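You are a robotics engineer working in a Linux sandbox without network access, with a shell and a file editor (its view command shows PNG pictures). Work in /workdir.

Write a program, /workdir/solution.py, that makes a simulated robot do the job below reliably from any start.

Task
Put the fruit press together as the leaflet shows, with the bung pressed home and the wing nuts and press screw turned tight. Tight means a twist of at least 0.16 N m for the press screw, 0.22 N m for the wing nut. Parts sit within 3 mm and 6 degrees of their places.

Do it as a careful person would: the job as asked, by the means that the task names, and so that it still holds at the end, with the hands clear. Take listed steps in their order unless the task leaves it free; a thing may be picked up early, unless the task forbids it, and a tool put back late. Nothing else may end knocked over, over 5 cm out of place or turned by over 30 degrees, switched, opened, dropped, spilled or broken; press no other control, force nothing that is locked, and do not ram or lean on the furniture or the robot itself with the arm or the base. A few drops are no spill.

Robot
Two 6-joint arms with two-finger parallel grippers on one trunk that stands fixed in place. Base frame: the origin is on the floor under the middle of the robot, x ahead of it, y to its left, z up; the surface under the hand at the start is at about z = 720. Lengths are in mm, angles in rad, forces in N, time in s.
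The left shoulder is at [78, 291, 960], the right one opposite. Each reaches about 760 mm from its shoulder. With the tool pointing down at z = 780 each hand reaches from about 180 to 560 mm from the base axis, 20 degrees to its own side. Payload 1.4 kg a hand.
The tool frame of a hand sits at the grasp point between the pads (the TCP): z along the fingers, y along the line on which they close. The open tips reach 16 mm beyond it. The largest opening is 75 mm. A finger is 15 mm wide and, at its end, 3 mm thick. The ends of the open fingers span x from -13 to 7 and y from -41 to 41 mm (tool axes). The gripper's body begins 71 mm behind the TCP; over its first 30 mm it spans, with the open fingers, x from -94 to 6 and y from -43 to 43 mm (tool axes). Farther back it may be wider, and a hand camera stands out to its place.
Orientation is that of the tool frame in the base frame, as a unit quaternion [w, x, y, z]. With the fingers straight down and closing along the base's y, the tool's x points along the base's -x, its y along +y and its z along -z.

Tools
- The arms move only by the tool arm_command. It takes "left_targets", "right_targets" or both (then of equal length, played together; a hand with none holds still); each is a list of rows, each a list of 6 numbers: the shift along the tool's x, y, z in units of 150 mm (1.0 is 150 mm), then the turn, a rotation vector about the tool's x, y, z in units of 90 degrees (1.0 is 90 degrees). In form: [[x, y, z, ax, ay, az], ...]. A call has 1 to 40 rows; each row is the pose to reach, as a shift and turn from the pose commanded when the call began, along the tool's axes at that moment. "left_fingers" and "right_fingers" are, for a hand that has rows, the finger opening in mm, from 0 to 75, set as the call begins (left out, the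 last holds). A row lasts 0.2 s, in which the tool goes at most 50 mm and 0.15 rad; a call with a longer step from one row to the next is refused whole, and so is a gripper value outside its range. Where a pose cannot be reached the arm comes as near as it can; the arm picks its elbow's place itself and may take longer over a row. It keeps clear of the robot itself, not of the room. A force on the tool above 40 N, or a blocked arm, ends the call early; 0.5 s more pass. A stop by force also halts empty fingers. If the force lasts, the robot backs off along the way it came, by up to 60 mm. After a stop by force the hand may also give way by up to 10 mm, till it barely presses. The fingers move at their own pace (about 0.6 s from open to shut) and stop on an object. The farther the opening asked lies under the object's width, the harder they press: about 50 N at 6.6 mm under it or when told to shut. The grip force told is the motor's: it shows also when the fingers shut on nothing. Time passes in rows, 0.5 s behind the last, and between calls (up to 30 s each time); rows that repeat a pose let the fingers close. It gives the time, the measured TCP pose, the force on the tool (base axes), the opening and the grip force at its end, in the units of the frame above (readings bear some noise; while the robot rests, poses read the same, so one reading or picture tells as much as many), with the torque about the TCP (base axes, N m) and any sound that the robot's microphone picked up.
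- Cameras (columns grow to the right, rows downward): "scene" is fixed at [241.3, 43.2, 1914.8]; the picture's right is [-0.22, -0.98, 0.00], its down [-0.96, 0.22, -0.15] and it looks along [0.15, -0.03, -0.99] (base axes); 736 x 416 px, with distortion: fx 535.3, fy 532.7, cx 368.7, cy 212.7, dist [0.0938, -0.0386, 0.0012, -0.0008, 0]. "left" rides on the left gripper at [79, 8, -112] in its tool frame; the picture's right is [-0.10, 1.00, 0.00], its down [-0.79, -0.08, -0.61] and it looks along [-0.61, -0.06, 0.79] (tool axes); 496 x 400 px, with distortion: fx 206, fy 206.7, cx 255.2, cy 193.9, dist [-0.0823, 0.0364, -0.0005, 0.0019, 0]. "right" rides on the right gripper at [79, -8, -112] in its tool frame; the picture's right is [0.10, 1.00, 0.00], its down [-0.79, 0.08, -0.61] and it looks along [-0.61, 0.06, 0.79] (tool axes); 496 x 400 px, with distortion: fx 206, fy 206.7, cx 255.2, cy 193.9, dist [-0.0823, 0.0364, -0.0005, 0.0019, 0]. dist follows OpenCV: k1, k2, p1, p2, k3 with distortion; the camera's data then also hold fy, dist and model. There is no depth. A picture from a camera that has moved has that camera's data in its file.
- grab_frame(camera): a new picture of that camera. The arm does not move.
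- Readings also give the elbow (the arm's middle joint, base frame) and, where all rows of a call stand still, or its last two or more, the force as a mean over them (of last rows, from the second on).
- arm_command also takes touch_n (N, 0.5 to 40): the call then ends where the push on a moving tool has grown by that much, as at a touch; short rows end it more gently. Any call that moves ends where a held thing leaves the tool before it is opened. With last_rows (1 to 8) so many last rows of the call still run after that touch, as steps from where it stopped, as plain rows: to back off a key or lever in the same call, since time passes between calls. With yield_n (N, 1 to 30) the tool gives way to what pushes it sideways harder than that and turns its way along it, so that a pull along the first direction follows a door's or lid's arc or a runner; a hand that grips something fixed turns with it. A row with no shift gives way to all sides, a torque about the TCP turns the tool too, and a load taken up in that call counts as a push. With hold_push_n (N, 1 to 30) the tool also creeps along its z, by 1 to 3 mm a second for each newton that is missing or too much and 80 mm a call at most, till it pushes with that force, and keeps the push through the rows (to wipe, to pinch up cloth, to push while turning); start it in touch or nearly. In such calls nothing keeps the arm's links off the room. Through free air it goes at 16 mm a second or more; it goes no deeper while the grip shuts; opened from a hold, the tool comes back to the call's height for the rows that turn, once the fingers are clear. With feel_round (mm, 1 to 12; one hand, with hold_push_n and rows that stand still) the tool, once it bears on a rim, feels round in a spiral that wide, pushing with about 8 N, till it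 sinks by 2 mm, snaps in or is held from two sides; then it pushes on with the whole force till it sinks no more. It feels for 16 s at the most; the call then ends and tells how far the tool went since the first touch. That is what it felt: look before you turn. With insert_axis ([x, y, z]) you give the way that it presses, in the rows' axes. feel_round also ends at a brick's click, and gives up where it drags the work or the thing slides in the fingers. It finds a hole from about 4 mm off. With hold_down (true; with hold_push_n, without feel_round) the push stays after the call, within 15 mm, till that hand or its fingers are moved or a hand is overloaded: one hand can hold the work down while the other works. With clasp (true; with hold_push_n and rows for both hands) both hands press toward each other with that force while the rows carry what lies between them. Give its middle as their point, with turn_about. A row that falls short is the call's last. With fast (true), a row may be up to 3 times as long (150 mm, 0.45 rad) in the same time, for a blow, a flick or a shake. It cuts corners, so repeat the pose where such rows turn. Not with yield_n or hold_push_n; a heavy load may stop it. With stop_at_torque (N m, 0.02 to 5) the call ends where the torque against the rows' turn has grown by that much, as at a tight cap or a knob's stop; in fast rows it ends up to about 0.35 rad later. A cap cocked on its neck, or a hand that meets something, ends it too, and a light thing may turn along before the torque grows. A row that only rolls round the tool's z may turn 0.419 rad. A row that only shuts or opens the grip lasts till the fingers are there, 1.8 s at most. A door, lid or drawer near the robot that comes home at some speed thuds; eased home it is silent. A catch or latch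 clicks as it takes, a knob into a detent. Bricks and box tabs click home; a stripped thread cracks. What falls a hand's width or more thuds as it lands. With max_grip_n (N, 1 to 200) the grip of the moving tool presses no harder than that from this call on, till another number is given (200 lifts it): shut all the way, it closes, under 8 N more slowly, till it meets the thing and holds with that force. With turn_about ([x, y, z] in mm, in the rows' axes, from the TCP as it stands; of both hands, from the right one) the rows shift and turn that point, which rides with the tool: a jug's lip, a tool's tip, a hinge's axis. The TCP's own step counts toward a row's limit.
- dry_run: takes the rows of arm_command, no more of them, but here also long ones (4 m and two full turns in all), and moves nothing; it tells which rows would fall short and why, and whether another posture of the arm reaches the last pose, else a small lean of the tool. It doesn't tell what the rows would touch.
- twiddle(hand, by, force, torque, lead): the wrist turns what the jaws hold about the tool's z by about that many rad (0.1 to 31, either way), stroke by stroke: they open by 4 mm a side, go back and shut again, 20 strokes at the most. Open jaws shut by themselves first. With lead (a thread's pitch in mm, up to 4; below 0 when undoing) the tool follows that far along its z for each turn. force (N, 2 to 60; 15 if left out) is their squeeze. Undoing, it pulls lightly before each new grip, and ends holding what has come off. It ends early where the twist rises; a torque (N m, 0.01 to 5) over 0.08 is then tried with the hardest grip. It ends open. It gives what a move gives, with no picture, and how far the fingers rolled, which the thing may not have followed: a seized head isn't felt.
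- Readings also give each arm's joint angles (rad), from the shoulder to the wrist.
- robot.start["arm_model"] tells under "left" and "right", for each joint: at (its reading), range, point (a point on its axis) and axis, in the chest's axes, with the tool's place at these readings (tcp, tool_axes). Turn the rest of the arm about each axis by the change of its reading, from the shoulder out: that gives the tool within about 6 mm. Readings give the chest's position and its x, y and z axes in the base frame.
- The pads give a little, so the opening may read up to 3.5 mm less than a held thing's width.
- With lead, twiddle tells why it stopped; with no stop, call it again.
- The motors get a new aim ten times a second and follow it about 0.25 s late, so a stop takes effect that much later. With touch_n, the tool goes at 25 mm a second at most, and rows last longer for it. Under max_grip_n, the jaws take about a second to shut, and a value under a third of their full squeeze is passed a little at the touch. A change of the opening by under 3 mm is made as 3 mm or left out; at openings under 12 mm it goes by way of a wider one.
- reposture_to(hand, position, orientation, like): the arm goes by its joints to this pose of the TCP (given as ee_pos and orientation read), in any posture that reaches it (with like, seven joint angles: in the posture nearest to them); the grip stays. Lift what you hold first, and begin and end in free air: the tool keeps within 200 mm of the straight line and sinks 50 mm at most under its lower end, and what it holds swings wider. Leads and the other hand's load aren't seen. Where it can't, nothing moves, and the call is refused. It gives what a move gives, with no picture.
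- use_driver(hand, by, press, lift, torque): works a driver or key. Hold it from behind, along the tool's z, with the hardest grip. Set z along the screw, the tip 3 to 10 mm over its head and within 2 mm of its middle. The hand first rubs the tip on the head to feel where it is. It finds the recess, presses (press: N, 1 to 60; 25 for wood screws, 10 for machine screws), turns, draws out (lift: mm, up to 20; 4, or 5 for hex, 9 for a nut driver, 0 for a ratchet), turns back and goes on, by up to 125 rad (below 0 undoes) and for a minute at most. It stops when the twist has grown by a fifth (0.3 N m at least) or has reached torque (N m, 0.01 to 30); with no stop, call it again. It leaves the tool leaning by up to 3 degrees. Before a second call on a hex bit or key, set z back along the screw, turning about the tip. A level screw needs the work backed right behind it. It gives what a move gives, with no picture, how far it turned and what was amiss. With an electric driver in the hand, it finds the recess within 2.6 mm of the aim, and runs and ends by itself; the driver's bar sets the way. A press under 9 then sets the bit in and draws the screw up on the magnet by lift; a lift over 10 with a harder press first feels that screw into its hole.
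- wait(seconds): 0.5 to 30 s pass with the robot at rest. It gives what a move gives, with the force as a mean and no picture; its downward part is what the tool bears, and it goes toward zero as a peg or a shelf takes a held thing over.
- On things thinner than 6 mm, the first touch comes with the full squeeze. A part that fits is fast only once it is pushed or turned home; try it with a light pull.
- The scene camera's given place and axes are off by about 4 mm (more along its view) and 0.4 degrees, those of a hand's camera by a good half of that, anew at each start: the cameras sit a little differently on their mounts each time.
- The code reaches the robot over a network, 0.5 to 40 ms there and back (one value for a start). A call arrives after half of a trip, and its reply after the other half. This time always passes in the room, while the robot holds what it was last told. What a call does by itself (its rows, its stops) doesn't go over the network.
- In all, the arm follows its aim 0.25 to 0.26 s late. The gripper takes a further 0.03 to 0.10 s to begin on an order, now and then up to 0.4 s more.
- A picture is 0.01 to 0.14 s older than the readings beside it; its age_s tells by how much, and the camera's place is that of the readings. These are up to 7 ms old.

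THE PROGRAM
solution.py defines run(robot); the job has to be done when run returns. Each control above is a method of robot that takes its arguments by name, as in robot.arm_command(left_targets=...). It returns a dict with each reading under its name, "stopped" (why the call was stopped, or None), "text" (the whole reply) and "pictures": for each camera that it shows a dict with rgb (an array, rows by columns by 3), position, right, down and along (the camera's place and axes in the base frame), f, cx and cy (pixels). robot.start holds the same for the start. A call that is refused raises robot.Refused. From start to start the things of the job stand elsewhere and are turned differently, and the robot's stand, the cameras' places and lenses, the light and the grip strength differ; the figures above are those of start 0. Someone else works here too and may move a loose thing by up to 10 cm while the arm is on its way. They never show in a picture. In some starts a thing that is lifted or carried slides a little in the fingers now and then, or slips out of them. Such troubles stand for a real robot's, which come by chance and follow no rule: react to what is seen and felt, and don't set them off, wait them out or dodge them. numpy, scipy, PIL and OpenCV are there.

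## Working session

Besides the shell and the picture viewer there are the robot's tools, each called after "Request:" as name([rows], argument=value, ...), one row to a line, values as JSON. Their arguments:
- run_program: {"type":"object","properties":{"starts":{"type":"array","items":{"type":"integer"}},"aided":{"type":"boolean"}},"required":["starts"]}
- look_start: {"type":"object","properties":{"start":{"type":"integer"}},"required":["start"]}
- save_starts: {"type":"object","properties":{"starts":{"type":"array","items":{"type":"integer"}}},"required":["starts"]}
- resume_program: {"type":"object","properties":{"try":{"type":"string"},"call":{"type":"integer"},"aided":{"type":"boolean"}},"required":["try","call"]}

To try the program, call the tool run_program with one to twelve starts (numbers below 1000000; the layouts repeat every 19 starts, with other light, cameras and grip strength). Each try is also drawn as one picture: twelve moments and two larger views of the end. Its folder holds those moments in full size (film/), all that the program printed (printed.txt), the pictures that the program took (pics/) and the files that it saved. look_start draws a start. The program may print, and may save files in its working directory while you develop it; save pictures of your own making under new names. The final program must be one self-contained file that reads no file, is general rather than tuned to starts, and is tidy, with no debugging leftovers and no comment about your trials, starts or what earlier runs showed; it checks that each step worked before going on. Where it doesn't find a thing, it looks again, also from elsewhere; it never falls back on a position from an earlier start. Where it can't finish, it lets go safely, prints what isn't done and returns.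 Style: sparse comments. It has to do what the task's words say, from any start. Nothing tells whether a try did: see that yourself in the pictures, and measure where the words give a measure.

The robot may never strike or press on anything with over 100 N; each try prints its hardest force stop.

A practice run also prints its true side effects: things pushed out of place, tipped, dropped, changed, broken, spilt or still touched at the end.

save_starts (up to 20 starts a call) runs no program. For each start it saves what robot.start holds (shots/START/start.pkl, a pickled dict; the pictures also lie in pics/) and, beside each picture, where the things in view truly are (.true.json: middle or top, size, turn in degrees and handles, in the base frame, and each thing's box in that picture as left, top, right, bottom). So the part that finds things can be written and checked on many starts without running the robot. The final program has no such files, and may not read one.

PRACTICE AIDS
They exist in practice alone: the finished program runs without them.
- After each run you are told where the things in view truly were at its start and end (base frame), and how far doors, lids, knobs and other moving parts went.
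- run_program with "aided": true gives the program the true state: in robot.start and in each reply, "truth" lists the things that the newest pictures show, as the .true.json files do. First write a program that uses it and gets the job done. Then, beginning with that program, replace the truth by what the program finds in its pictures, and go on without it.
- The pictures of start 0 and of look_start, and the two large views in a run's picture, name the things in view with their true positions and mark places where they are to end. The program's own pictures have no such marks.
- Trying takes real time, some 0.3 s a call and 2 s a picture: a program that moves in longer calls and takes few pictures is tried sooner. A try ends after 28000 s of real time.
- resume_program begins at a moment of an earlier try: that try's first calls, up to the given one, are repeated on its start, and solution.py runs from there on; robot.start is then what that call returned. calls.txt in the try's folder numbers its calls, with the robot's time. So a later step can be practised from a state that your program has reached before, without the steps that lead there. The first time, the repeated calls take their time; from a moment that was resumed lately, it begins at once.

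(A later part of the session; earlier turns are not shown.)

```bash
cd /workdir; cat src/d_arm.py src/f_plan.py
```

```text
# ---------------------------------------------------------------- the arms

STIFFNESS = np.array([80.0, 80.0, 80.0, 9.5, 9.5, 9.5])
FRICTION = np.radians([0.38, 0.42, 0.42, 0.61, 0.68, 0.65])
# Angles for each N m of load: the friction that it adds, and by how much the motors overbear it.
RUB = np.radians([0.107, 0.107, 0.107, 0.55, 0.8, 0.7])
YIELD = np.radians([0, 0.018, 0.035, 0.05, 0.64, 0])
TRAIL = np.radians([0.2, 0.07, 0.03, 0.04, 0.1, 0.06])
PLAY = np.radians([0, 0, 0, 0.13, 0.12, 0.2])
FLEX = np.radians([0, 0, 0, 0.42, 0, 0])
DROOP = np.radians([0, 0.3, 0.1, 0, 0, 0])


def finger_balls():
    """x, y, z and radius, with y from the pad."""
    balls = []
    for z in (14.5, 11, 7, 3, -2, -8, -15, -24, -35, -47):
        r = np.interp(-z, [-16, 0, 20, 40, 55], [2.6, 5, 12, 20, 26]) / 2
        far = np.interp(-z, [-16, 0, 18, 35, 48], [-5, -15, -35, -60, -94])
        n = min(int((8 - far) / (2 * r)) + 1, 5)
        balls += [(x, r, z, r) for x in np.linspace(far + r, 8 - r, n)]
    return np.array(balls)


FINGER = np.r_[finger_balls(), [(x, 17, -68, 15) for x in (-80, -55, -30, -5)]]
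PALM = np.array([(x, y, -74, 15) for x in (-80, -55, -30, -5) for y in (-32, -11, 11, 32)]
                + [(-44, 0, z, 33) for z in (-105, -130, -155)])


def camera_pose(picture):
    axes = np.array([picture["right"], picture["down"], picture["along"]]).T
    return pose(Rotation.from_matrix(axes).as_matrix(), picture["position"])


class Mount:
    """The fixed camera's error of place, learnt from what it sees."""

    jitter = spread(0.05, 0.05, 0.05, 0.003, 0.003, 0.003)
    correction = np.eye(4)

    def __init__(self, picture):
        self.side = "scene"
        self.given = camera_pose(picture)
        self.errors = np.zeros(6)
        self.doubt = np.diag(np.r_[4, 4, 6, np.radians([0.3] * 3)] ** 2)

    def camera(self, q, errors):
        return displaced(self.given, errors)


class Arm:
    """An arm with soft joints. Its errors of stand, joints and camera are learnt from its pictures."""

    jitter = spread(0.8, 0.8, 0.8, 0.12, 0.12, 0.12)

    def __init__(self, robot, side):
        self.robot, self.side = robot, side
        self.sign = 1 if side == "left" else -1
        self.chain = Chain(robot.start, side)
        self.errors = np.radians(-0.6) * np.eye(17)[4]
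        self.doubt = np.diag(np.r_[6, 6, 6, np.radians([0.65, 0.65, 0.35, 0.15, 0.25, 1.9, 1.5, 2.5]),
                                   2, 2, 2, np.radians([0.15, 0.15, 0.15])] ** 2)
        self.way, self.slack, self.sag = np.zeros(6), np.zeros(6), np.zeros(6)
        self.friction = FRICTION.copy()
        self.note(robot.start)
        self.aim = self.motors.copy()
        self.lens = inv(self.chain.fk(self.motors)) @ camera_pose(robot.start["pictures"][side])
        x, y, z = self.lens[:3, 3]
        self.stalk = np.array([(s * x, y, z - 9, 8) for s in (0, 0.2, 0.4, 0.6, 0.8)] + [(x + 8, y, z - 9, 17)])
        self.correction = np.eye(4)
        self.cargo = None
        self.aligned = False

    def note(self, reply):
        q = np.array(reply[self.side + "_joint angles"])[JOINTS]
        J, rounding = self.chain.jacobian(q)[:3], reply[self.side + "_ee_pos"] - self.chain.fk(q)[:3, 3]
        self.motors = q + J.T @ np.linalg.solve(J @ J.T + 5e3 * np.eye(3), rounding)
        self.gap = reply[self.side + "_finger_gap"]
        self.force = np.array(reply.get(self.side + "_mean force", reply[self.side + "_contact_force"]))
        self.torque = np.array(reply[self.side + "_ft_torque"])

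    @property
    def q(self):
        return self.motors - TRAIL * self.slack

    @property
    def pose(self):
        return self.tool(self.q)

    @property
    def foot(self):
        """The middle of the underside of the held thing, in the tool frame."""
        return self.cargo.local[:3, 3]

    def stand(self, errors):
        centre = pose(p=self.chain.shoulder)
        return centre @ nudge(errors[:6]) @ inv(centre)

    def bend(self, q, errors):
        load = self.chain.loads(q)
        return np.r_[0, errors[6:11]] + DROOP + FLEX * load + PLAY * np.tanh(load / 0.05)

    def camera(self, q, errors):
        return self.stand(errors) @ self.chain.fk(q + self.bend(q, errors)) @ self.lens @ nudge(errors[11:])

    def tool(self, q):
        return self.correction @ self.stand(self.errors) @ self.chain.fk(q + self.bend(q, self.errors))

    def solve(self, goals, exact=True):
        links = self.chain.ik(inv(self.correction @ self.stand(self.errors)) @ goals)
        q = links - np.r_[0, self.errors[6:11]]
        for _ in range(2 * exact):
            q = links - self.bend(q, self.errors)
        return q

    def hand_balls(self, gap):
        """Balls that fill the hand, in the tool frame, for one or more openings."""
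        half = np.asarray(gap, float)[..., None, None] / 2
        finger = FINGER + half * [0, 1, 0, 0]
        fixed = np.broadcast_to(np.r_[PALM, self.stalk], finger.shape[:-2] + (len(PALM) + len(self.stalk), 4))
        return np.concatenate([finger, finger * [1, -1, 1, 1], fixed], -2)

    def link_balls(self, q):
        points = carry(self.stand(self.errors), self.chain.frames(q)[1])
        shoulder, elbow, wrist, yaw, roll = (points[..., j, :] for j in range(1, 6))
        centres = [a + t * (b - a) for a, b in ((shoulder, elbow), (elbow, wrist)) for t in (0.2, 0.4, 0.6, 0.8, 1)]
        centres = np.stack(centres + [(wrist + yaw) / 2, yaw, roll], -2)
        return np.concatenate([centres, np.full(centres.shape[:-1] + (1,), 42.0)], -1)

    def balls(self, q, gap, tools=None):
        hand = self.hand_balls(gap)
        centres = carry(self.tool(q) if tools is None else tools, hand[..., :3])
        radii = np.broadcast_to(hand[..., 3:], centres.shape[:-1] + (1,))
        return np.concatenate([np.concatenate([centres, radii], -1), self.link_balls(q)], -2)

    def send(self, aims, fingers=None, **options):
        """Plays joint aims as rows."""
        poses = [self.chain.fk(self.aim)]
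        for goal in self.chain.fk(np.array(aims)):
            step = offset(inv(poses[-1]) @ goal)
            n = int(max(np.linalg.norm(step[:3]) / 48, np.linalg.norm(step[3:]) / 0.145)) + 1
            poses += list(between(poses[-1], goal, np.arange(1, n + 1) / n))
        if fingers is not None:
            options[self.side + "_fingers"] = float(np.clip(fingers, 0, 75))
        for i in range(0, len(poses) - 1, 40):
            rows = offset(inv(poses[i]) @ np.array(poses[i + 1:i + 41])) / np.repeat([150, np.pi / 2], 3)
            reply = self.robot.arm_command(**{self.side + "_targets": rows.tolist()}, **options)
            self.note(reply)
            if reply["stopped"] or any("reach" in key for key in reply):
                self.reset()
                raise Failed("the arm was stopped")
        self.aim = np.array(aims[-1])

    def reset(self):
        """Tells the arm to stay where it is, so that its aim is known again."""
        self.aim, self.way = self.motors.copy(), np.zeros(6)
        here = self.chain.fk(self.aim)
        try:
            self.note(self.robot.reposture_to(
                hand=self.side, position=here[:3, 3].tolist(), like=np.insert(self.aim, 2, 0).tolist(),
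                orientation=np.roll(Rotation.from_matrix(here[:3, :3]).as_quat(), 1).tolist()))
        except self.robot.Refused:
            pass

    def strain(self, path, point, force, torque=(0, 0, 0)):
        """By how much the joints' aims must lead for a point of the tool to bear on something."""
        levers = self.chain.jacobian(path, carry(self.chain.fk(path), [point])[:, 0])
        return np.r_[np.multiply(force, 1e-3), torque] @ levers / STIFFNESS

    def follow(self, path, push=None, free=True, rest=1, **options):
        """Goes through joint poses, one a row, leading the joints by their friction, the load and the push."""
        path = np.array(list(path) + [path[-1]] * rest)
        before, loads, strain = self.motors, self.chain.loads(path), np.zeros_like(path)
        if self.cargo:
            strain += self.strain(path, carry(self.cargo.local, self.cargo.part.middle), self.cargo.part.weight * UP)
        if push:
            strain += self.strain(path, *push)
        aims = path + self.sag + strain - YIELD * loads
        leads = self.friction + TRAIL + RUB * np.abs(strain * STIFFNESS - loads)
        for aim, lead, step in zip(aims, leads, np.diff(path, axis=0, prepend=[self.q])):
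            self.way = np.clip(self.way + step / 0.001, -1, 1)
            aim += self.way * lead
        recent = np.r_[[self.q], path][-rest - 6:]
        travelled = np.abs(recent[-1] - recent[0]) > 0.015
        self.send(aims, **options)
        self.slack = np.where(travelled, self.way, np.clip(self.slack + (self.motors - before) / TRAIL, -1, 1))
        dbg_weigh(self, path, travelled, free)
        if free:
            short = np.clip(path[-1] - self.q, -0.015, 0.015) * (np.abs(self.way) > 0.99)
            self.sag = np.clip(0.9 * self.sag + 0.3 * short, -0.012, 0.012)
            self.friction += 0.06 * travelled * self.way * short

    def sweep(self, corners, pace=40.0, **options):
        """Goes through corners in joint space, easing in and out."""
        corners = np.array([self.q, *corners])
        fine = np.vstack([np.linspace(a, b, 12, endpoint=False) for a, b in zip(corners, corners[1:])] + [corners[-1:]])
        poses = self.chain.fk(fine)
        steps = offset(inv(poses[:-1]) @ poses[1:])
        rows = np.maximum(np.linalg.norm(steps[:, :3], axis=1), 300 * np.linalg.norm(steps[:, 3:], axis=1)) / pace
        length = np.r_[0, np.cumsum(rows + 1e-9)]
        n = int(length[-1] + 2.5)
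        speed = np.minimum(1, np.minimum((np.arange(n) + 1) / 2, (n - np.arange(n)) / 3.5))
        marks = np.cumsum(speed) / speed.sum() * length[-1]
        self.follow(np.transpose([np.interp(marks, length, joint) for joint in fine.T]), **options)

    def line(self, goal, pace=12.0, **options):
        path = self.solve(between(self.pose, goal, np.linspace(0.25, 1, 4)))
        if self.chain.margin(path).min() < -0.1:
            raise Failed("the way is out of reach")
        self.sweep(path, pace, **options)

    def miss(self, goal, point=(0, 0, 0)):
        return carry(goal, point) - carry(self.pose, point)

    def settle(self, goal, within=0.8, point=(0, 0, 0), tries=4, free=True):
        """Creeps on till the point of the tool is where the goal has it."""
        for _ in range(tries):
            error = np.r_[self.miss(goal, point), displacement(self.pose, goal)[3:]] * np.repeat([1, 80], 3)
            if np.linalg.norm(error[:2]) < within and np.abs(error[2:]).max() < 2 * within:
                return
            J = self.chain.jacobian(self.q, carry(self.pose, point)) * np.repeat([1, 80], 3)[:, None]
            options = []
            for used in itertools.product((False, True), repeat=6):
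                step = np.zeros(6)
                step[list(used)] = np.linalg.lstsq(J[:, list(used)], error, rcond=None)[0]
                left = ((error - J @ step) ** 2 @ [1, 1, 0.25, 1, 1, 1]
                        + (0.002 * J[:, list(used)]).T ** 2 @ [1, 1, 0.25, 1, 1, 1] @ np.ones(sum(used)))
                options.append((left, step))
            step = min(options, key=lambda option: option[0])[1]
            if not step.any():
                return
            self.way[step == 0] *= 0.5
            self.follow([self.q + step], free=free, rest=2)

    def relax(self, fingers=None):
        """Takes the spring out of the joints."""
        self.way = np.zeros(6)
        self.send([self.motors + self.sag - YIELD * self.chain.loads(self.q)] * 2, fingers)

    def fingers(self, opening):
        self.send([self.aim], opening)


# ---------------------------------------------------------------- planning

# Where on the pads a part is taken (tool x and z), and what that costs.
BITES = ((-2, 3, 0.0), (0, 8, 0.15), (3, 11.5, 0.5), (0, 11.5, 0.5))
NO_WAY = 1e3
ABOVE_ALL = TABLE + 135
NEAR_EDGE = 300.0


class Grasps:
    """All ways to hold a part: tool poses in its frame."""

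    def __init__(self, part, holds, room, arm):
        poses, widths, costs = [], [], []
        spins = pose(pointing(0, np.arange(-180, 180, 5.0)))
        for (frame, width, cost), flip, (x, z, extra) in itertools.product(holds, (0, 180), BITES):
            ways = frame @ pose(rz(flip)) @ spins @ shift(-x, 0, -z)
            hand = arm.hand_balls(width + 10)
            balls = np.concatenate([carry(ways, hand[:, :3]), np.tile(hand[:, 3:], (len(ways), 1, 1))], -1)
            ways = ways[room.clearance(balls, [Thing(part, np.eye(4))], 3, floor=False) > 2.5]
            poses += list(ways)
            widths += [width] * len(ways)
            costs += [cost + extra] * len(ways)
        self.poses, self.widths, self.costs = np.array(poses), np.array(widths), np.array(costs)


class Stop:
    """A pose in which a part is put down or taken up. It is reached from above, the last way (entry) in touch."""

    def __init__(self, local, on=None, entry=0.0, lands=None, cost=0.0, spare=8.0, peek=None):
        self.local, self.on, self.entry, self.cost, self.spare = local, on, entry, cost, spare
        self.lands, self.peek = lands, peek

    @property
    def where(self):
        return self.local if self.on is None else self.on.pose @ self.local

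    @property
    def rise(self):
        return max(self.entry + 24, ABOVE_ALL - self.where[2, 3])


class Planner:
    def __init__(self, room):
        self.room, self.grasps = room, {}
        trunk = Part("trunk", None, 0, 0)
        trunk.slab(300, 800, 0, 215, 0, 0, x=-20)
        self.fixtures = [Thing(trunk.finish(), on_table(0, 0))]

    def obstacles(self, *apart):
        return [thing for thing in self.room.known() if thing not in apart] + self.fixtures

    def clearance(self, arm, q, gap):
        """How far the arm and its load keep from all things, and from the height to which any loose thing reaches."""
        balls = arm.balls(q, gap)[..., :-13, :]
        links = arm.link_balls(q)[..., 5:, :]
        if arm.cargo:
            part = arm.cargo.part
            points = carry(arm.tool(q) @ arm.cargo.local, np.r_[part.corners, part.spots])
            balls = np.concatenate([balls, np.concatenate([points, 0 * points[..., :1]], -1)], -2)
        balls = np.concatenate([balls, links], -2)
        above = (balls[..., 2] - balls[..., 3]).min(-1) - ABOVE_ALL + 45
        return np.minimum(self.room.clearance(balls, self.obstacles(arm.cargo), 30.0), above)

    def route(self, arm, goal, gap):
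        """Corners of a way in joint space that keeps off everything."""
        start, lift = arm.q, np.array([0, -1, 0, 1, 0, 0.0])
        low, high = arm.chain.limits.T + [[0.08], [-0.08]]
        rooms = self.clearance(arm, np.array([start, goal]), gap)
        ends = arm.chain.fk(np.array([start, goal]))

        def clear(corners, most):
            for a, b in zip([start, *corners], corners):
                path = np.linspace(a, b, int(np.abs(b - a).max() / 0.05) + 3)
                apart = np.linalg.norm(arm.chain.fk(path)[:, None, :2, 3] - ends[:, :2, 3], axis=-1)
                need = np.minimum((rooms - 2 + 0.15 * apart).min(1), most)
                if (self.clearance(arm, path, gap) < need).any():
                    return False
            return True

        def length(corners):
            return np.linalg.norm(np.diff([start, *corners], axis=0) * [3, 3, 2, 1, 1, 0.7], axis=1).sum()

        def climbs(q):
            straight = arm.chain.ik(pose(p=np.outer([40, 80, 120], UP)) @ arm.chain.fk(q))
            steps = [[]] + [list(straight[:k + 1]) for k in np.flatnonzero(arm.chain.margin(straight) > 0.03)]
            return steps + [way + [np.clip([q, *way][-1] + by * lift, low, high)] for way in steps[:3] for by in (0.12, 0.3)]

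        rng, ups, downs = np.random.default_rng(0), climbs(start), [way[::-1] + [goal] for way in climbs(goal)]
        ways = sorted((up + down for up in ups for down in downs), key=length)
        middles = np.clip((start + goal) / 2 + 0.35 * lift + rng.normal(0, [0.25, 0.25, 0.3, 0.4, 0.3, 0.5], (120, 6)), low, high)
        ways += sorted((ups[rng.integers(len(ups))] + [q] + downs[rng.integers(len(downs))]
                        for q in middles[middles[:, 2] > 0.5]), key=length)
        for most, corners in itertools.product((22, 10), ways):
            if clear(corners, most):
                return corners
        raise Failed("no free way for the arm")

    def way_out(self, thing):
        """The least shift along the table after which the thing can be lifted past what overhangs it."""
        points, others = carry(thing.pose, thing.part.points), self.obstacles(thing)
        if thing.holder is None:
            for distance in (0, 8, 16, 24, 32, 40):
                shifts = at_height(ngon(distance, 12), 0)
                lifts = (points + shifts[:, None])[:, None] + np.outer(np.arange(3, 45, 8), UP)[:, None]
                rooms = [self.room.room_at(lift.reshape(-1, 3), others) for lift in lifts[:12 if distance else 1]]
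                if max(rooms) > (3 if distance else 0):
                    return shifts[np.argmax(rooms)]
        return np.zeros(3)

    def roomier(self, thing):
        """A place close by with more room, to which the thing can be slid."""
        points, others = carry(thing.pose, thing.part.points), self.obstacles(thing)
        least, options = min(self.room.room_at(points, others) - 1, 3), []
        for direction in at_height(ngon(1, 12), 0):
            for distance in range(5, 41, 5):
                room = self.room.room_at(points + distance * direction, others)
                if room < least or thing.middle[0] + distance * direction[0] < NEAR_EDGE:
                    break
                options.append((min(room, 25) - 0.1 * distance, distance * direction))
        return [Stop(pose(p=way) @ thing.pose) for _, way in sorted(options, key=lambda option: -option[0])[:2]]

    def free_places(self, thing, arms):
        """Places on the open table where the thing can lie as it lies now, or else on its side."""
        spots = at_height(grid(np.arange(NEAR_EDGE + 30, 520, 20), np.arange(-330, 431, 20)), TABLE + 20)
        balls = np.c_[spots, np.zeros(len(spots))][:, None]
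        rooms = self.room.clearance(balls, self.obstacles(thing), 110, floor=False) - thing.part.size
        reaches = np.array([np.abs(np.linalg.norm((spots - arm.chain.shoulder)[:, :2], axis=1) - 340) for arm in arms])
        rest, period, _ = thing.part.rests[-1]
        best = {np.argmax(np.where(rooms > 30, rooms - 0.3 * reach, -NO_WAY)) for reach in (*reaches, reaches.max(0))}
        return [Stop(on_table(*spots[k, :2], yaw) @ rest, spare=12) for k in best for yaw in np.arange(0, period or 1, 30)]

    def reach_cost(self, arm, tools, rise):
        cost = 0.0
        for height in (0, rise):
            margin = arm.chain.margin(arm.solve(shift(z=height) @ tools, exact=False))
            cost = np.maximum(cost, np.where(margin < 0.07, NO_WAY, 4 * np.maximum(0.35 - margin, 0) ** 2 / 0.35))
        return cost

    def crowd_cost(self, arm, tools, gaps, stop, apart):
        """What the nearness of other things costs on the way straight up from these tool poses."""
        cost = np.zeros(len(tools))
        for height in np.r_[0, np.arange(12, stop.rise + 20, 25).clip(None, stop.rise)]:
            open_ = np.flatnonzero(cost < NO_WAY)
            if len(open_):
                lifted = shift(z=height) @ tools[open_]
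                balls = arm.balls(arm.solve(lifted, exact=False), gaps[open_], lifted)
                room = self.room.clearance(np.delete(balls, np.s_[-13:-8], 1), self.obstacles(*apart), 20, floor=False)
                floor = (balls[..., 2] - balls[..., 3]).min(1) - TABLE
                price = 1.5 * (1 - room / 20) ** 3 + np.maximum(1 - floor / 4, 0)
                cost[open_] = np.maximum(cost[open_], np.where((room < 0.8) | (floor < 0), NO_WAY, price))
        return cost

    def plan(self, thing, goals, middles, arms, taste=None, rough=False):
        """The first carry of the cheapest chain of carries: its cost, arm, grasp, width and where it ends."""
        part = thing.part
        if (part, rough) not in self.grasps:
            self.grasps[part, rough] = Grasps(part, part.holds + part.pinches * rough, self.room, arms[0])
        grasps = self.grasps[part, rough]
        poses, widths, costs = grasps.poses, grasps.widths, grasps.costs
        holder = thing.holder if thing.holder in arms else None
        if holder:
            poses, widths, costs = np.r_[poses, [inv(thing.local)]], np.r_[widths, holder.gap + 2], np.r_[costs, 0]
        n = len(poses)
        stops = [Stop(thing.pose, spare=14), *middles, *goals]
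        ends = np.arange(len(stops)) > len(middles)
        puts = [stop.where for stop in stops]
        takes = [where if stop.lands is None else stop.lands for stop, where in zip(stops, puts)]
        edge = np.array([[8, 0, 16, 1], [-5, 0, 16, 1], [-94, 0, -48, 1], [100, 0, -125, 1.0]]).T

        def first_guess(where, stop):
            tools = where @ poses
            above = (tools[:, 2] @ edge).min(1) > TABLE - 0.5
            cost = np.full((len(arms), n), NO_WAY)
            for row, arm in zip(cost, arms):
                row[above] = self.reach_cost(arm, tools[above], stop.rise)
            return cost.ravel()

        table = np.full((2, len(stops), len(arms) * n), NO_WAY)
        for i, stop in enumerate(stops):
            if i:
                table[1, i] = first_guess(puts[i], stop) + stop.cost
            if i and not ends[i]:
                table[0, i] = table[1, i] - stop.cost if stop.lands is None else first_guess(takes[i], stop)
            elif i and taste:
                table[1, i] += np.concatenate([taste(arm, puts[i] @ poses) for arm in arms])
        if not holder:
            table[0, 0] = first_guess(takes[0], stops[0])
        checked = table >= NO_WAY
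        if holder:
            table[0, 1:, n - 1::n] = NO_WAY
            table[0, 0, arms.index(holder) * n + n - 1] = 0
        holding = np.tile(costs, len(arms)) + 2.0
        for _ in range(400):
            reached, chains = np.where(np.arange(len(stops)), NO_WAY, 0.0), []
            for _ in range(3 if middles else 1):
                lifted = reached[:, None] + table[0]
                held = lifted.min(0) + holding
                total = held + table[1]
                reached = total.min(1)
                chains.append((np.where(ends, reached, 2 * NO_WAY), total, lifted))
            last = int(np.argmin([chain[0].min() for chain in chains]))
            cost, i = chains[last][0].min(), chains[last][0].argmin()
            if cost >= NO_WAY:
                return None
            sure = True
            for _, total, lifted in chains[last::-1]:
                g, end = total[i].argmin(), i
                i = lifted[:, g].argmin()
                merit = lifted[i] + holding + table[1, end]
                for side, row in ((0, i), (1, end)):
                    if not checked[side, row, g]:
                        sure = False
                        batch = np.argsort(np.where(checked[side, row], 2 * NO_WAY, merit))[:120]
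                        batch = batch[~checked[side, row, batch] & (merit[batch] < NO_WAY)]
                        checked[side, row, batch] = True
                        for k, arm in enumerate(arms):
                            own = batch[batch // n == k]
                            tools = (takes, puts)[side][row] @ poses[own % n]
                            gaps = widths[own % n] + (stops[row].spare if side else stops[0].spare)
                            table[side, row, own] += self.crowd_cost(arm, tools, gaps, stops[row], [thing])
            if sure:
                dbg("plan", thing.part.name, float(cost), "carries", last + 1, arms[g // n], "tilts", tilt_of(takes[0] @ poses[g % n]), tilt_of(puts[end] @ poses[g % n]), "width", widths[g % n], "to", puts[end])
                return cost, arms[g // n], poses[g % n], widths[g % n], stops[end]
        return None
```

```bash
cd /workdir; cat src/g_job.py src/i_steps.py
```

```text
# ---------------------------------------------------------------- looking and moving

# Tool place, heading and tilt of the left hand's first looks; the right hand's are their mirror image.
SURVEY = (((340, 400, 1000), 0, 0), ((470, 330, 1010), -25, 22), ((340, 150, 1000), 20, 0),
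          ((420, 60, 1010), -15, 28), ((330, 60, 990), -75, 5))
PARK = ((230, 520, 1010), 10, 5)


class Hands:
    def __init__(self, robot):
        self.robot = robot
        self.left, self.right = self.arms = [Arm(robot, side) for side in ("left", "right")]
        self.scene = Mount(robot.start["pictures"]["scene"])
        self.room = room = Room(self.arms)
        self.planner = Planner(room)
        self.base, self.rack, self.cage, self.beam, self.ram, self.strainer, self.block, self.bung, self.leaflet = (
            room.add(make()) for make in
            (make_base, make_rack, make_cage, make_beam, make_ram, make_strainer, make_block, make_bung, make_leaflet))
        stave, nut = make_stave(), make_nut()
        self.staves = [room.add(stave, pocket, self.rack) for pocket in POCKETS]
        self.nuts = [room.add(nut), room.add(nut)]
        self.screw = room.add(make_screw(), pose(rz(90), (0, 0, 4)), self.block)

    def view(self, picture, arm=None):
        mount = arm or self.scene
        q = arm and arm.chain.ik(camera_pose(picture) @ inv(arm.lens)) - TRAIL * arm.slack
        balls = np.vstack([other.balls(other.q, other.gap) for other in self.arms])
        eye = arm.pose @ arm.lens @ nudge(arm.errors[11:]) if arm else mount.camera(q, mount.errors)
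        balls = np.c_[carry(inv(eye), balls[:, :3]), balls[:, 3] + (1.5 if arm else 8)]
        return View(picture, mount, q, balls[np.linalg.norm(balls[:, :3], axis=1) > balls[:, 3] + 25])

    def snap(self, arm=None):
        name = arm.side if arm else "scene"
        return self.view(self.robot.grab_frame(camera=name)["pictures"][name], arm)

    def look(self, arm, at=None):
        """A picture by the hand's camera. Laid over the press and the thing, it corrects the hand's place."""
        room, view = self.room, self.snap(arm)
        if at is None:
            return view
        given, place, before, results = view.pose, at.local, at.pose, []
        seated = at.rides(self.base)
        loose = spread(0.7, 0.7, 0.2, az=0.6) if seated else spread(2, 2, 0.2, az=150 / at.part.size)
        movers = {} if at is self.base else {at: loose}
        press = room.family(self.base)
        shown = list(dict.fromkeys(press + room.family(at)))
        for coarse in (False, True):
            view.pose, at.local = given, place
            if coarse and seated:
                room.swivel(view, shown, 1.5)
            elif coarse:
                room.choose([view], at, pose(p=grid(span(5, 1), span(5, 1), span(2, 1))) @ before, 1.0)
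                level = shift(z=before[2, 3] - at.pose[2, 3])
                view.pose = level @ view.pose
                at.put(level @ at.pose, at.holder)
            room.adjust([view], movers, press, reaches=(3.5, 2.5, 1.5))
            results.append((np.prod(room.agreement([view], *shown)), view.pose, at.local))
        _, view.pose, at.local = max(results, key=lambda result: result[0])
        if seated:
            view.pose, at.local = before @ inv(at.pose) @ view.pose, place
        arm.correction = view.pose @ inv(given) @ arm.correction
        dbg("  camera", (arm.pose - inv(arm.correction) @ arm.pose)[:3, 3], np.degrees(angle_axis(arm.correction[:3, :3])), results[0][0], results[1][0], movers and at)
        return view

    def posture(self, arm, place, yaw, tilt):
        return arm.chain.ik(pose(pointing(arm.sign * yaw, tilt), np.multiply(place, [1, arm.sign, 1])))

    def park(self, arm):
        q = self.posture(arm, *PARK)
        if np.abs(arm.q - q).max() > 0.1:
            arm.sweep(self.planner.route(arm, q, arm.gap))

    def travel(self, arm, q, fingers=None):
        for other in self.arms:
            if other is not arm:
                self.park(other)
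        arm.correction = np.eye(4)
        arm.sweep(self.planner.route(arm, q, max(arm.gap, fingers or 0)), fingers=fingers, rest=2)

    def survey(self):
        """Finds all things, and with them the errors of the arms and cameras."""
        room = self.room
        views = [self.view(self.robot.start["pictures"]["scene"])]
        for arm in self.arms:
            arm.sweep([self.posture(arm, *PARK)])
        views.append(self.snap())
        large = [self.base, self.rack, self.cage, self.beam, self.ram, self.strainer, self.block]
        shots = {}
        for arm in self.arms:
            shots[arm] = []
            for place in SURVEY:
                arm.sweep([self.posture(arm, *place)], fingers=75, rest=2)
                shots[arm].append(self.snap(arm))
            arm.sweep([self.posture(arm, (380, 300, 1030), 0, 15), self.posture(arm, *PARK)])
        for _ in range(3):
            for thing in large:
                if not thing.found:
                    room.search(views, thing)
            for arm in self.arms:
                views += self.align(arm, shots[arm], views, [thing for thing in large if thing.found])
            if all(thing.found for thing in large) and not any(shots.values()):
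                break
        if not (self.base.found and all(arm.aligned for arm in self.arms)):
            raise Failed("the press was not found")
        self.find_leaflet(views)
        for thing in large:
            if thing is not self.base and not (thing.found and room.search(views, thing, around(thing.middle, 75))):
                room.search(views, thing)
        room.adjust(views, {thing: spread(5, 5, 0.3, az=2) for thing in large if thing.found}, learn=True)
        sides = [self.base.pose @ pose(rz(yaw)) for yaw in (0, 180)]
        self.base.put(min(sides, key=lambda M: room.shade(views, carry(M, [DRAIN, 0, FLOOR - 2]))))
        for thing in (*self.nuts, self.bung):
            room.search(views, thing, least=0.33)
        dbg("SURVEY", self)
        return views

    def find_leaflet(self, views):
        middle = self.base.pose[:2, 3] + [190, 150]
        self.leaflet.put(on_table(*middle))
        for half, step, blur in (((130, 260, 18), (14, 14, 4.5), 3.0), ((14, 14, 4), (3, 3, 1), 1.0)):
            x, y, yaw = grid(*map(span, half, step)).T
            poses = self.leaflet.pose @ pose(rz(yaw), np.c_[x, y, 0 * x])
            self.room.choose(self.room.best_views(views, carry(self.leaflet.pose, [50, 0, 110]), 20, 2) + views[1:2],
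                             self.leaflet, poses, blur)
        self.room.adjust(views, {self.leaflet: spread(5, 5, az=2)})
        dbg("leaflet", self.leaflet, self.room.agreement(views, self.leaflet))

    def align(self, arm, shots, views, things):
        """Takes from shots those that can be laid over the things, and returns them."""
        room, good = self.room, []
        marks = [member for thing in things for member in room.family(thing)]
        for view in sorted(shots, key=lambda view: -len(room.outline(view, marks)[0])):
            guide = good or [other for other in views if other.mount is arm]
            errors, doubt = arm.errors, arm.doubt
            if guide:
                room.adjust(guide, {}, marks, reaches=(1.5,), learn=True)
            view.pose = arm.camera(view.q, arm.errors)
            arm.errors, arm.doubt = errors, doubt
            room.swivel(view, marks, 3.5 if guide else 8.0)
            room.adjust([view], {}, marks, reaches=(5, 4, 3, 2))
            fits = np.array([room.agreement([view], thing) for thing in things])
            dbg("  align", arm.side, fits[:, 0] @ fits[:, 1] / (fits[:, 1].sum() + 30), fits.T)
            if fits[:, 0] @ fits[:, 1] / (fits[:, 1].sum() + 30) > 0.42:
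                good.append(view)
                shots.remove(view)
                arm.aligned = True
        if good:
            room.adjust(views + good, {thing: spread(5, 5, 0.3, az=2) for thing in things}, marks)
        return good

    def vantage(self, point, distances, apart_from=None):
        """Takes a hand to where its camera sees the point well, and returns that arm."""
        options, probes = [], point + np.r_[at_height(ngon(14, 5), 3), [8 * UP]]
        things = [thing for thing in self.room.known() if np.linalg.norm(thing.middle - point) > 5]
        yaw, tilt, distance = grid(np.arange(-120, 121, 20), np.arange(-25, 46, 10), distances).T
        for arm in self.arms:
            tools = pose(pointing(yaw, tilt), point) @ pose(p=-arm.lens[:3, 3] - np.outer(distance, [-0.25, 0, 0.97]))
            stack = arm.solve(tools, exact=False)
            cost = distance / 60 + np.abs(tilt + 10) / 30 + 0.2 * np.abs(stack - arm.q).sum(1)
            usable = arm.chain.margin(stack) > 0.15
            options += [(price, arm, q) for price, q in zip(cost[usable], stack[usable])]
        for _, arm, q in sorted(options, key=lambda option: option[0]):
            eye = arm.camera(q, arm.errors)[:3, 3]
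            fresh = apart_from is None or np.linalg.norm(eye - apart_from) > 80
            if fresh and self.planner.clearance(arm, q, arm.gap) > 20 and not self.room.hidden(eye, probes, things).any():
                self.travel(arm, q)
                return arm
        return None

    def lost(self):
        return [thing for thing in self.room.things if thing.local is None and thing is not self.leaflet]

    def find(self):
        """Looks for the things without a place, from one side after another."""
        refuted = []
        for view in self.lookouts() if self.lost() else ():
            for thing in self.lost():
                if self.discover(view, thing, refuted):
                    place = thing.middle
                    dbg("FIND?", thing)
                    if not self.confirm(view, thing):
                        refuted.append(place)
                        thing.local = thing.holder = None
                dbg("FIND", thing)
            dbg_view(self.room, view)
            if not self.lost():
                return
        if self.lost():
            raise Failed(f"the {self.lost()[0].part.name} was not found")

    def discover(self, view, thing, refuted):
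        room, areas = self.room, [(WORK_AREA, TABLE, 0.45)]
        if thing.last_seen is not None:
            local, holder = thing.last_place
            if isinstance(holder, Thing) and holder.found:
                thing.local, thing.holder = local, holder
                doubted = any(np.linalg.norm(thing.middle - place) < 5 for place in refuted)
                if not doubted and room.merit([view], thing) > 0.45:
                    return True
            thing.local = thing.holder = None
            areas.insert(0, (around(thing.last_seen, 140), TABLE, 0.36))
            if thing.part.size < 55:
                areas.append((around(self.base.middle, 85), TABLE + FLOOR, 0.45))
        return any(room.search([view], thing, *area, refuted) for area in areas)

    def confirm(self, view, thing):
        """Takes a second, closer look at a thing that was found."""
        arm = self.vantage(thing.middle, np.array([140, 190, 250]) + thing.part.size, view.eye)
        if arm is None:
            return True
        view = self.look(arm, thing.holder)
        dbg_view(self.room, view)
        if thing.holder:
            return self.room.merit([view], thing) > 0.33
        level = TABLE + FLOOR * (carry(thing.pose, thing.part.corners)[:, 2].min() > TABLE + FLOOR / 2)
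        return self.room.search([view], thing, around(thing.middle, 30 + thing.part.size / 2), level, 0.33)

    def lookouts(self):
        """Pictures from where the hands are, from above, and then of what is still unseen of the table."""
        x0, x1, y0, y1 = WORK_AREA
        cells = at_height(grid(np.arange(x0 + 40, x1, 20), np.arange(y0 + 60, y1, 20)), TABLE + FLOOR + 4)
        wanted = np.ones(len(cells))
        for thing in self.lost():
            if thing.last_seen is not None:
                wanted += 30 * np.exp(-(np.linalg.norm((cells - thing.last_seen)[:, :2], axis=1) / 130) ** 4)
        near = np.linalg.norm(cells[:, None] - cells, axis=2) < 70
        for arm in self.arms:
            yield self.look(arm)
        yield self.snap()
        for _ in range(14):
            centre = np.argmax(wanted * (near @ wanted))
            wanted[centre] = 0
            arm = self.vantage(cells[centre], (230, 290, 350))
            if arm:
                view = self.look(arm)
                wanted[(np.linalg.norm(cells - view.eye, axis=1) < 380) & ~self.room.covered(view, cells)] *= 0.15
                yield view


# ---------------------------------------------------------------- the leaflet's steps

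def upright_hand(arm, tools):
    return np.maximum(np.degrees(np.arccos(-tools[:, 2, 2])) - 45, 0) / 15


class Job(Carrier):
    def fit_strainer(self):
        self.place(self.strainer, [Stop(pose(rz(yaw), (0, 0, FLOOR)), self.base, 18) for yaw in (0, 120, 240)])

    def fit_cage(self):
        self.place(self.cage, [Stop(pose(rz(yaw), (0, 0, FLOOR)), self.base, 20) for yaw in (90, -90)])

    def slot_order(self):
        """The slots that take a stave by its narrow sides come first, while there is room beside them."""
        way = unit((self.cage.middle - self.right.chain.shoulder)[:2])
        along = [(self.cage.pose @ slot)[:2, 0] @ way for slot in SLOTS]
        return [SLOTS[k] for k in np.argsort([-abs(a) - 0.01 * a for a in along])]

    def fit_stave(self, slot):
        seat = self.cage.pose @ slot
        goals = [Stop(shift(z=drop) @ slot @ pose(rz(yaw)), self.cage, 72 - drop, seat @ pose(rz(yaw)), cost, 6)
                 for drop, cost in ((0, 0), (8, 0.3), (18, 1.5)) for yaw in (0, 180)]
        loose = [stave for stave in self.staves if stave.holder is not self.cage]
        pockets = [Stop(pocket, self.rack, 25) for pocket in POCKETS
                   if all(np.linalg.norm((self.rack.pose @ pocket - stave.pose)[:3, 3]) > 15 for stave in loose)]
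        loose = [stave for stave in loose if stave.holder is not self.rack][:1] or loose
        dbg("SLOT", heading(seat[:3, 0]))
        dbg_quiet(True)
        for middles in ([], pockets):
            plans = [self.planner.plan(stave, goals, middles, self.arms, upright_hand) for stave in loose]
            costs = [plan[0] if plan else NO_WAY for plan in plans]
            if min(costs) < 4.6:
                break
        dbg_quiet(False)
        far = [np.linalg.norm(stave.middle - self.right.chain.shoulder) for stave in loose]
        self.place(loose[np.argmin(costs - 0.004 * np.array(far))], goals, pockets, upright_hand)

    def fit_ram(self):
        self.place(self.ram, [Stop(pose(rz(yaw), (0, 0, FLOOR + 20)), self.base, 78) for yaw in (0, 120, 240)])

    def fit_beam(self):
        self.place(self.beam, [Stop(pose(rz(yaw), (0, 0, SHOULDER)), self.base, 30, peek=(-45, 0, 0)) for yaw in (90, -90)])
```

```bash
cd /workdir; cat src/h_carry.py; cat dev/debug.py; cat exp/e3.py; cat build.sh L
```

```text
# ---------------------------------------------------------------- taking and putting

HOVER = 8.0
HAND_EDGE = np.array([[8, 0, 16], [-5, 0, 16], [-94, 0, -48.0]])


class Carrier(Hands):
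    def spot(self, arm, thing):
        """Looks at a thing that is to be taken, and at its neighbours."""
        room, root = self.room, thing.holder or thing
        view = self.look(arm, root)
        if thing.holder:
            room.adjust([view], {thing: spread(0.7, 0.7, 0.5, 1.5, 1.5, 2)}, reaches=(2, 1.5))
        elif thing.part.alike:
            room.refine([view], thing)
        fit, count = room.agreement([view], thing)
        dbg("  spot", thing, fit, count, room.tint([view], thing))
        dbg_view(room, view)
        place = thing.middle
        for other in room.known():
            if other.holder is None and other not in (self.base, self.leaflet):
                if np.linalg.norm(other.middle - place) < 130 + other.part.size and room.absent(view, other):
                    dbg("  absent", other)
                    other.lose()
        if thing.found and count > 20 and fit < 0.25:
            thing.lose()
        if self.lost():
            raise Failed(f"the {self.lost()[0].part.name} is not where it was")

    def clear_above(self, thing, tool):
        """By how much the tool must rise to have its fingers just above the thing."""
        top = carry(thing.pose, thing.part.corners)[:, 2].max()
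        return float(np.clip(top + 10 - carry(tool, HAND_EDGE)[:, 2].min(), 10, 45))

    def grip(self, arm, thing, grasp, width, tolerance=5):
        rise, opening = Stop(thing.pose).rise, width + 14
        self.travel(arm, arm.solve(shift(z=rise) @ thing.pose @ grasp), opening)
        close = self.clear_above(thing, thing.pose @ grasp)
        for height in (close, 0):
            planned = thing.pose @ grasp
            self.spot(arm, thing)
            goal = thing.pose @ grasp
            if np.abs(displacement(planned, goal) * np.repeat([1, 30], 3)).max() > 10:
                raise Failed(f"the {thing.part.name} lies otherwise")
            if not height:
                arm.settle(shift(z=close) @ goal, 1.2, (0, 0, 10))
            arm.line(shift(z=height) @ goal, 20 if height else 8, free=bool(height))
        arm.settle(goal, 1.0, (0, 0, 10), 2, free=False)
        dbg("  at grasp", arm.miss(goal))
        error = offset(inv(arm.pose) @ goal) * [1, 0, 1, 0, 1, 0]
        arm.relax(0)
        dbg("  gap", arm.gap, width)
        if arm.gap < 3 or not -tolerance < arm.gap - width < 2.5:
            arm.fingers(opening)
            raise Failed(f"the {thing.part.name} was missed")
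        thing.holder, thing.local, arm.cargo = arm, nudge(error) @ inv(grasp), thing

    def take(self, arm, thing, grasp, width, tolerance=5):
        aside, rise = self.planner.way_out(thing), Stop(thing.pose).rise
        self.grip(arm, thing, grasp, width, tolerance)
        if aside.any():
            dbg("  aside", aside)
            arm.line(pose(p=aside) @ arm.pose, 8, free=False)
        arm.line(shift(z=rise) @ arm.pose, 15, free=False)

    def shove(self, thing):
        """Takes a thing that can't be taken properly by any hold to a better place."""
        small = thing.part.size < 30
        stops = self.planner.free_places(thing, self.arms) if small else self.planner.roomier(thing)
        plan = stops and self.planner.plan(thing, stops, (), self.arms, rough=True)
        if not plan:
            raise Failed(f"no way to take the {thing.part.name}")
        _, arm, grasp, width, stop = plan
        if small:
            self.take(arm, thing, grasp, width, width)
            self.travel(arm, arm.solve(shift(z=stop.rise) @ stop.where @ inv(thing.local)))
        else:
            self.grip(arm, thing, grasp, width)
        arm.line(stop.where @ inv(thing.local), 10, free=False)
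        self.release(arm, stop)
        thing.lose()
        self.find()

    def inspect(self, arm, view):
        """Fits the held thing to the view. It may have slid in the fingers."""
        room, thing = self.room, arm.cargo
        before, results = thing.local, []
        drop, swing = grid(np.arange(-3, 14, 1.0), span(30, 1.5)).T
        down = unit(-arm.pose[2, :3] * [1, 0, 1])
        for slides in (None, pose(ry(swing), np.outer(drop, down))):
            thing.local = before
            if slides is not None:
                room.choose([view], thing, arm.pose @ slides @ before, 1.0)
            room.adjust([view], {thing: spread_about(arm.pose, thing.pose, x=1.2, y=1, z=1.2, ax=1, ay=4, az=1)})
            results.append((*room.agreement([view], thing), thing.local))
        fit, count, thing.local = results[int(results[1][0] > 1.15 * results[0][0] + 0.03)]
        dbg("  in hand", offset(thing.local @ inv(before)) * np.repeat([1, 57.3], 3), results[0][0], results[1][0], count)
        dbg_view(room, view)

    def sight(self, arm, stop):
        """Looks at the held thing and its place together; gives the tool's pose that puts it there."""
        self.inspect(arm, self.look(arm, stop.on))
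        return stop.where @ inv(arm.cargo.local)

    def approach(self, arm, stop):
        """Brings the held thing to just above the place where it enters."""
        top, above = shift(z=stop.rise) @ stop.where @ inv(arm.cargo.local), shift(z=stop.entry + HOVER)
        self.travel(arm, arm.solve(top if stop.peek is None else pose(p=stop.peek) @ top))
        goal = self.sight(arm, stop)
        if stop.peek is not None:
            arm.line(shift(z=stop.rise) @ goal, 12)
        arm.line(above @ goal, 12)
        for _ in range(3 if stop.on else 0):
            goal = self.sight(arm, stop)
            if arm.miss(above @ goal, arm.foot)[2] > HOVER - 2:
                arm.line(shift(z=HOVER + 4) @ arm.pose, 8, free=False)
            dbg("  off", arm.miss(above @ goal, arm.foot))
            near = np.linalg.norm(arm.miss(goal, arm.foot)[:2]) < 4
            arm.settle(above @ goal, 0.7, arm.foot)
            if near:
                break
        dbg("  settled", arm.miss(above @ goal, arm.foot))
        return goal

    def wiggle(self, arm, goal, radius, push=2.0):
        """Takes the foot of the held thing round a circle, bearing down lightly."""
        turns = np.linspace(0, 2 * np.pi, 9)[:-1]
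        circle = radius * np.c_[np.cos(turns), np.sin(turns), 0 * turns]
        arm.follow(arm.solve(pose(p=np.r_[circle, 0.6 * circle, [[0, 0, 0]]]) @ goal), (arm.foot, -push * UP), False)

    def lower(self, arm, goal, entry):
        """Lowers the held thing into its place, feeling round where it catches."""
        radii, drift = [1.2, 2, 2, 3, 3, 4, 2.5, 1.5], np.zeros(3)
        left = -arm.miss(goal, arm.foot)[2]
        while left > 2.5:
            if np.linalg.norm(arm.miss(goal, arm.foot)[:2]) > 7:
                raise Failed(f"the {arm.cargo.part.name} went astray")
            height = max(left - (HOVER + 6 if left > entry else 22), -2)
            arm.line(pose(p=drift + height * UP) @ goal, 5 if left > entry else 8, free=False)
            left = -arm.miss(goal, arm.foot)[2]
            dbg("  lower", height, arm.miss(goal, arm.foot), arm.force)
            caught = left
            while left > max(height, 0) + 3.2 and left > caught - 4:
                if not radii:
                    raise Failed(f"the {arm.cargo.part.name} doesn't go in")
                if left > entry - 4:
                    drift[:2] = np.clip(drift + 0.6 * arm.miss(goal, arm.foot), -6, 6)[:2]
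                self.wiggle(arm, pose(p=drift + max(left - 4, -2) * UP) @ goal, radii.pop(0))
                left = -arm.miss(goal, arm.foot)[2]
                dbg("  wiggle", arm.miss(goal, arm.foot), arm.force)
            if height < 0 and left < 3.2:
                return
            drift[:] = 0

    def release(self, arm, stop):
        thing = arm.cargo
        arm.relax()
        arm.cargo = None
        thing.put(stop.where if stop.lands is None else stop.lands, stop.on)
        arm.fingers(arm.gap + stop.spare + 1.5)
        top = shift(z=stop.rise) @ arm.pose
        arm.line(shift(z=self.clear_above(thing, arm.pose) + 8) @ arm.pose, 8, free=False)
        if stop.on:
            self.check(self.look(arm, stop.on), thing, stop.entry)
        arm.line(top, 20, free=False)

    def bring(self, thing, goals, middles=(), taste=None):
        """Carries the thing to just above one of the goals, if need be putting it down to take it anew."""
        for _ in range(6):
            plan = self.planner.plan(thing, goals, middles, self.arms, taste)
            if plan is None and thing.holder is None:
                self.shove(thing)
                continue
            if plan is None:
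                raise Failed(f"no way to carry the {thing.part.name}")
            _, arm, grasp, width, stop = plan
            if arm.cargo is None:
                self.take(arm, thing, grasp, width)
            goal = self.approach(arm, stop)
            if stop in goals:
                return arm, stop, goal
            self.lower(arm, goal, stop.entry)
            self.release(arm, stop)
        raise Failed(f"the {thing.part.name} can't be taken the right way")

    def place(self, thing, goals, middles=(), taste=None):
        arm, stop, goal = self.bring(thing, goals, middles, taste)
        self.lower(arm, goal, stop.entry)
        self.release(arm, stop)

    def check(self, view, thing, entry):
        """Makes sure that a thing sits in its place and not above it."""
        room, seat, results = self.room, thing.pose, []
        for heights in ([0], np.arange(5, entry + 12, 1.5)):
            room.choose([view], thing, pose(p=np.outer(heights, UP)) @ seat, 1.0)
            room.adjust([view], {thing: spread(0.7, 0.7, 1.5, 1.5, 1.5, 1)})
            fit, count = room.agreement([view], thing)
            results.append((fit, count, thing.pose))
            dbg("PLACED", thing, offset(inv(seat) @ thing.pose) * np.repeat([1, 57.3], 3), *room.agreement([view], thing))
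            thing.put(seat, thing.holder)
        dbg_view(room, view)
        fit, count, where = results[int(results[1][0] > 1.15 * results[0][0] + 3 / (results[0][1] + 1))]
        if fit < 0.3 and count > 15:
            thing.lose()
            raise Failed(f"the {thing.part.name} is not in its place")
        if where[2, 3] > seat[2, 3] + 4:
            thing.put(where, thing.holder)
            raise Failed(f"the {thing.part.name} is not seated")

    def withdraw(self):
        """After a mishap: takes the hands straight up, with what they still hold."""
        for arm in self.arms:
            low = carry(arm.pose, HAND_EDGE)[:, 2].min()
            if arm.cargo and arm.gap < 3:
                arm.cargo.lose()
                arm.cargo = None
            if arm.cargo:
                low = min(low, carry(arm.cargo.pose, arm.cargo.part.corners)[:, 2].min())
            if low < ABOVE_ALL - 10:
                arm.line(shift(z=ABOVE_ALL - low) @ arm.pose, 15, free=False)

    def attempt(self, step, *details):
        for tries_left in range(6, -1, -1):
            try:
                self.withdraw()
                self.find()
                return step(*details)
            except Failed as why:
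                dbg("FAILED", why)
                if not tries_left:
                    raise


import pickle, time, os, sys
np.set_printoptions(precision=2, suppress=True, linewidth=200)
DEV = dict(n=0, calls=0, t=0.0, live=True)
def fmt(a):
    if isinstance(a, (float, np.floating)): return "%.2f" % a
    if isinstance(a, np.ndarray) and a.shape == (4, 4): return "[%.1f %.1f %.1f yaw %.1f slant %.1f]" % (*a[:3, 3], heading(a[:3, 0]), slant(a))
    if isinstance(a, np.ndarray): return str(a).replace("\n", "")
    if isinstance(a, Thing): return a.part.name + (fmt(a.pose) if a.found else "[?]")
    if isinstance(a, Arm): return a.side
    if isinstance(a, Hands): return " ".join(fmt(t) for t in a.room.things if t.part.name != "stave") + "".join("\n  %s %s" % (m.side, fmt(m.errors * np.repeat([1, 57.3, 1, 57.3], [3, 8, 3, 3]))) for m in a.arms)
    return str(a)
def dbg_quiet(on): DEV['quiet'] = on
def dbg(*a):
    if DEV.get('quiet'): return
    print("%d/%d %.0f" % (DEV["calls"], DEV["n"], DEV["t"]), *map(fmt, a), flush=True, file=DEV.get("log") or sys.stdout)
def overlay(room, v, sc=2, at=None, half=40, text="", things=None, balls=False):
    im = cv2.resize(v.rgb[:, :, ::-1].clip(0, 255).astype(np.uint8), None, fx=sc, fy=sc, interpolation=cv2.INTER_CUBIC)
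    P = room.outline(v, room.known() if things is None else things)[0]
    for p in (v.project(P) + .5) * sc - .5: cv2.circle(im, tuple(np.round(p * 8).astype(int)), 6 if sc < 3 else 8, (0, 255, 0), -1, cv2.LINE_AA, 3)
    if balls:
        for b in v.balls:
            if b[2] > 20: cv2.circle(im, tuple(((v.project(carry(v.pose, b[:3])) + .5) * sc).astype(int)), int(b[3] / b[2] * v.focal[0] * sc), (255, 200, 0), 1)
    if at is not None: im = cv2.getRectSubPix(im, (2 * half * sc, 2 * half * sc), tuple((v.project(np.array(at, float)) + .5) * sc))
    if v.mount.side != "scene": im = im[::-1, ::-1]
    im = np.ascontiguousarray(im); cv2.putText(im, str(text), (3, 18), 0, .6, (0, 255, 255), 1); return im
def dbg_view(room, v, text=""):
    cv2.imwrite(DEV.get("dir", ".") + "/o%03d.jpg" % getattr(v, "n", DEV["n"]), overlay(room, v, 3, text="%d %s" % (getattr(v, "n", DEV["n"]), text)), [1, 88])
class Tap:
    """Records every call and reply, for replay."""
    def __init__(s, robot):
        s.robot, s.start, s.Refused = robot, robot.start, robot.Refused
        DEV["log"] = open("log.txt", "w")
        s.f = open("tape.pkl", "wb"); pickle.dump(robot.start, s.f)
    def __getattr__(s, name):
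        def call(**k):
            r = getattr(s.robot, name)(**k)
            DEV["calls"] += 1; DEV["n"] += name == "grab_frame"; DEV["t"] = r.get("time", DEV["t"])
            keep = dict(r) if name == "grab_frame" else {a: b for a, b in r.items() if a != "pictures"}
            pickle.dump((name, k, keep), s.f); s.f.flush()
            if r.get("stopped") or any("reach" in a for a in r): dbg("STOPPED", r.get("stopped"), [b for a, b in r.items() if "reach" in a])
            snd = [(a, b) for a, b in r.items() if "sound" in a or "heard" in a]
            if snd: dbg("SOUND", snd)
            return r
        return call
def tilt_of(M): return "(hd %.0f tilt %.0f)" % (heading(np.cross(M[:3, 1], UP)), np.degrees(np.arctan2(M[2, 0], -M[2, 2]) * -1))
def save_state(h, name):
    th = h.room.things; ref = lambda x: None if x is None else x.side if isinstance(x, Arm) else th.index(x)
    pickle.dump(dict(things=[(t.local, ref(t.holder)) for t in th], scene=(h.scene.errors, h.scene.doubt), dev={k: DEV[k] for k in ("n", "calls", "t")},
        arms=[{k: (ref(v) if k == "cargo" else v) for k, v in vars(a).items() if k not in ("robot", "chain")} for a in h.arms],
        extra={k: v for k, v in vars(h).items() if k in ("spots",)}), open(name, "wb"))
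def load_state(h, name):
    S = pickle.load(open(name, "rb")); th = h.room.things
    ref = lambda x: None if x is None else getattr(h, x) if isinstance(x, str) else th[x]
    for t, (l, o) in zip(th, S["things"]): t.local, t.holder = l, ref(o)
    h.scene.errors, h.scene.doubt = S["scene"]; DEV.update(S["dev"]); vars(h).update(S["extra"])
    for a, d in zip(h.arms, S["arms"]): vars(a).update(d); a.cargo = ref(a.cargo)
def dbg_weigh(a, path, travelled, free):
    if a.cargo and free and travelled[1:4].all():
        u = a.strain(path, carry(a.cargo.local, a.cargo.part.middle), UP)[-1]; s = (path[-1] - a.q + a.sag) * travelled
        dbg("  weigh", a.cargo.part.name, a.cargo.part.weight + u @ s / (u @ u), "short", np.degrees(path[-1] - a.q), "sag", np.degrees(a.sag))

def about(point, deg, drop=0.0):
    return pose(p=point - np.multiply.outer(drop, UP)) @ pose(rz(deg)) @ pose(p=-point)
def run(robot):
    h=Job(Tap(robot)); load_state(h,'/workdir/runs/024_start15/beam.pkl'); b=h.base
    nut=h.nuts[1]
    goals=[Stop(pose(rz(y),(0,-POST,STUD_TOP-2)),b,2) for y in range(0,360,15)]
    arm,stop,goal=h.bring(nut,goals)
    axis=stop.where[:3,3]; top=axis[2]+2
    def say(t): dbg(t,carry(arm.pose,arm.foot)-axis-2*UP,'slant',slant(nut.pose),'yaw',heading(nut.pose[:3,0]),arm.force,arm.torque)
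    say('hover'); h.sight(arm,stop)
    arm.line(goal,4,free=False); say('down'); h.sight(arm,stop); say('seen')
    for r in (1.2,2):
        h.wiggle(arm,shift(z=-3)@goal,r,3); say('wiggle')
    h.sight(arm,stop); say('seen'); dbg('SAVE on'); save_state(h,'on.pkl')
    angles=np.arange(0,-181,-5.); path=arm.solve(about(axis,angles)@shift(z=-3)@goal); ok=(arm.chain.margin(path)>0.05)&(h.planner.clearance(arm,path,40)>-99)
    dbg('range',angles[:np.argmin(np.r_[ok,False])][-1])
    n=np.argmin(np.r_[ok,False])
    for i in range(1,n,4):
        arm.follow(path[i:i+4],(arm.foot,-3*UP),False); say('turn')
    h.sight(arm,stop); say('seen')
    arm.relax(); say('relax'); arm.cargo=None; nut.put(nut.pose,b); arm.fingers(52); dbg_view(h.room,h.look(arm,b))
    arm.line(shift(z=40)@arm.pose,8,free=False); dbg_view(h.room,h.look(arm,b)); dbg('SAVE off'); save_state(h,'off.pkl')
#!/bin/bash
# ./build.sh final | ./build.sh EXPERIMENT
cd /workdir
if [ "$1" = final ]; then cat src/*.py | grep -v '^ *dbg' > solution.py; else cat src/*.py dev/debug.py exp/$1.py > solution.py; fi
python3 -m py_compile solution.py && wc -l solution.py
#!/bin/bash
f=$(ls -d /workdir/runs/$(printf %03d $1)_start$2*| head -1)/log.txt
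if [ -n "$4" ]; then sed -n "/$3/,/$4/p" $f; else sed -n "/${3:-SURVEY}/,\$p" $f; fi | cut -c1-${W:-170}
```

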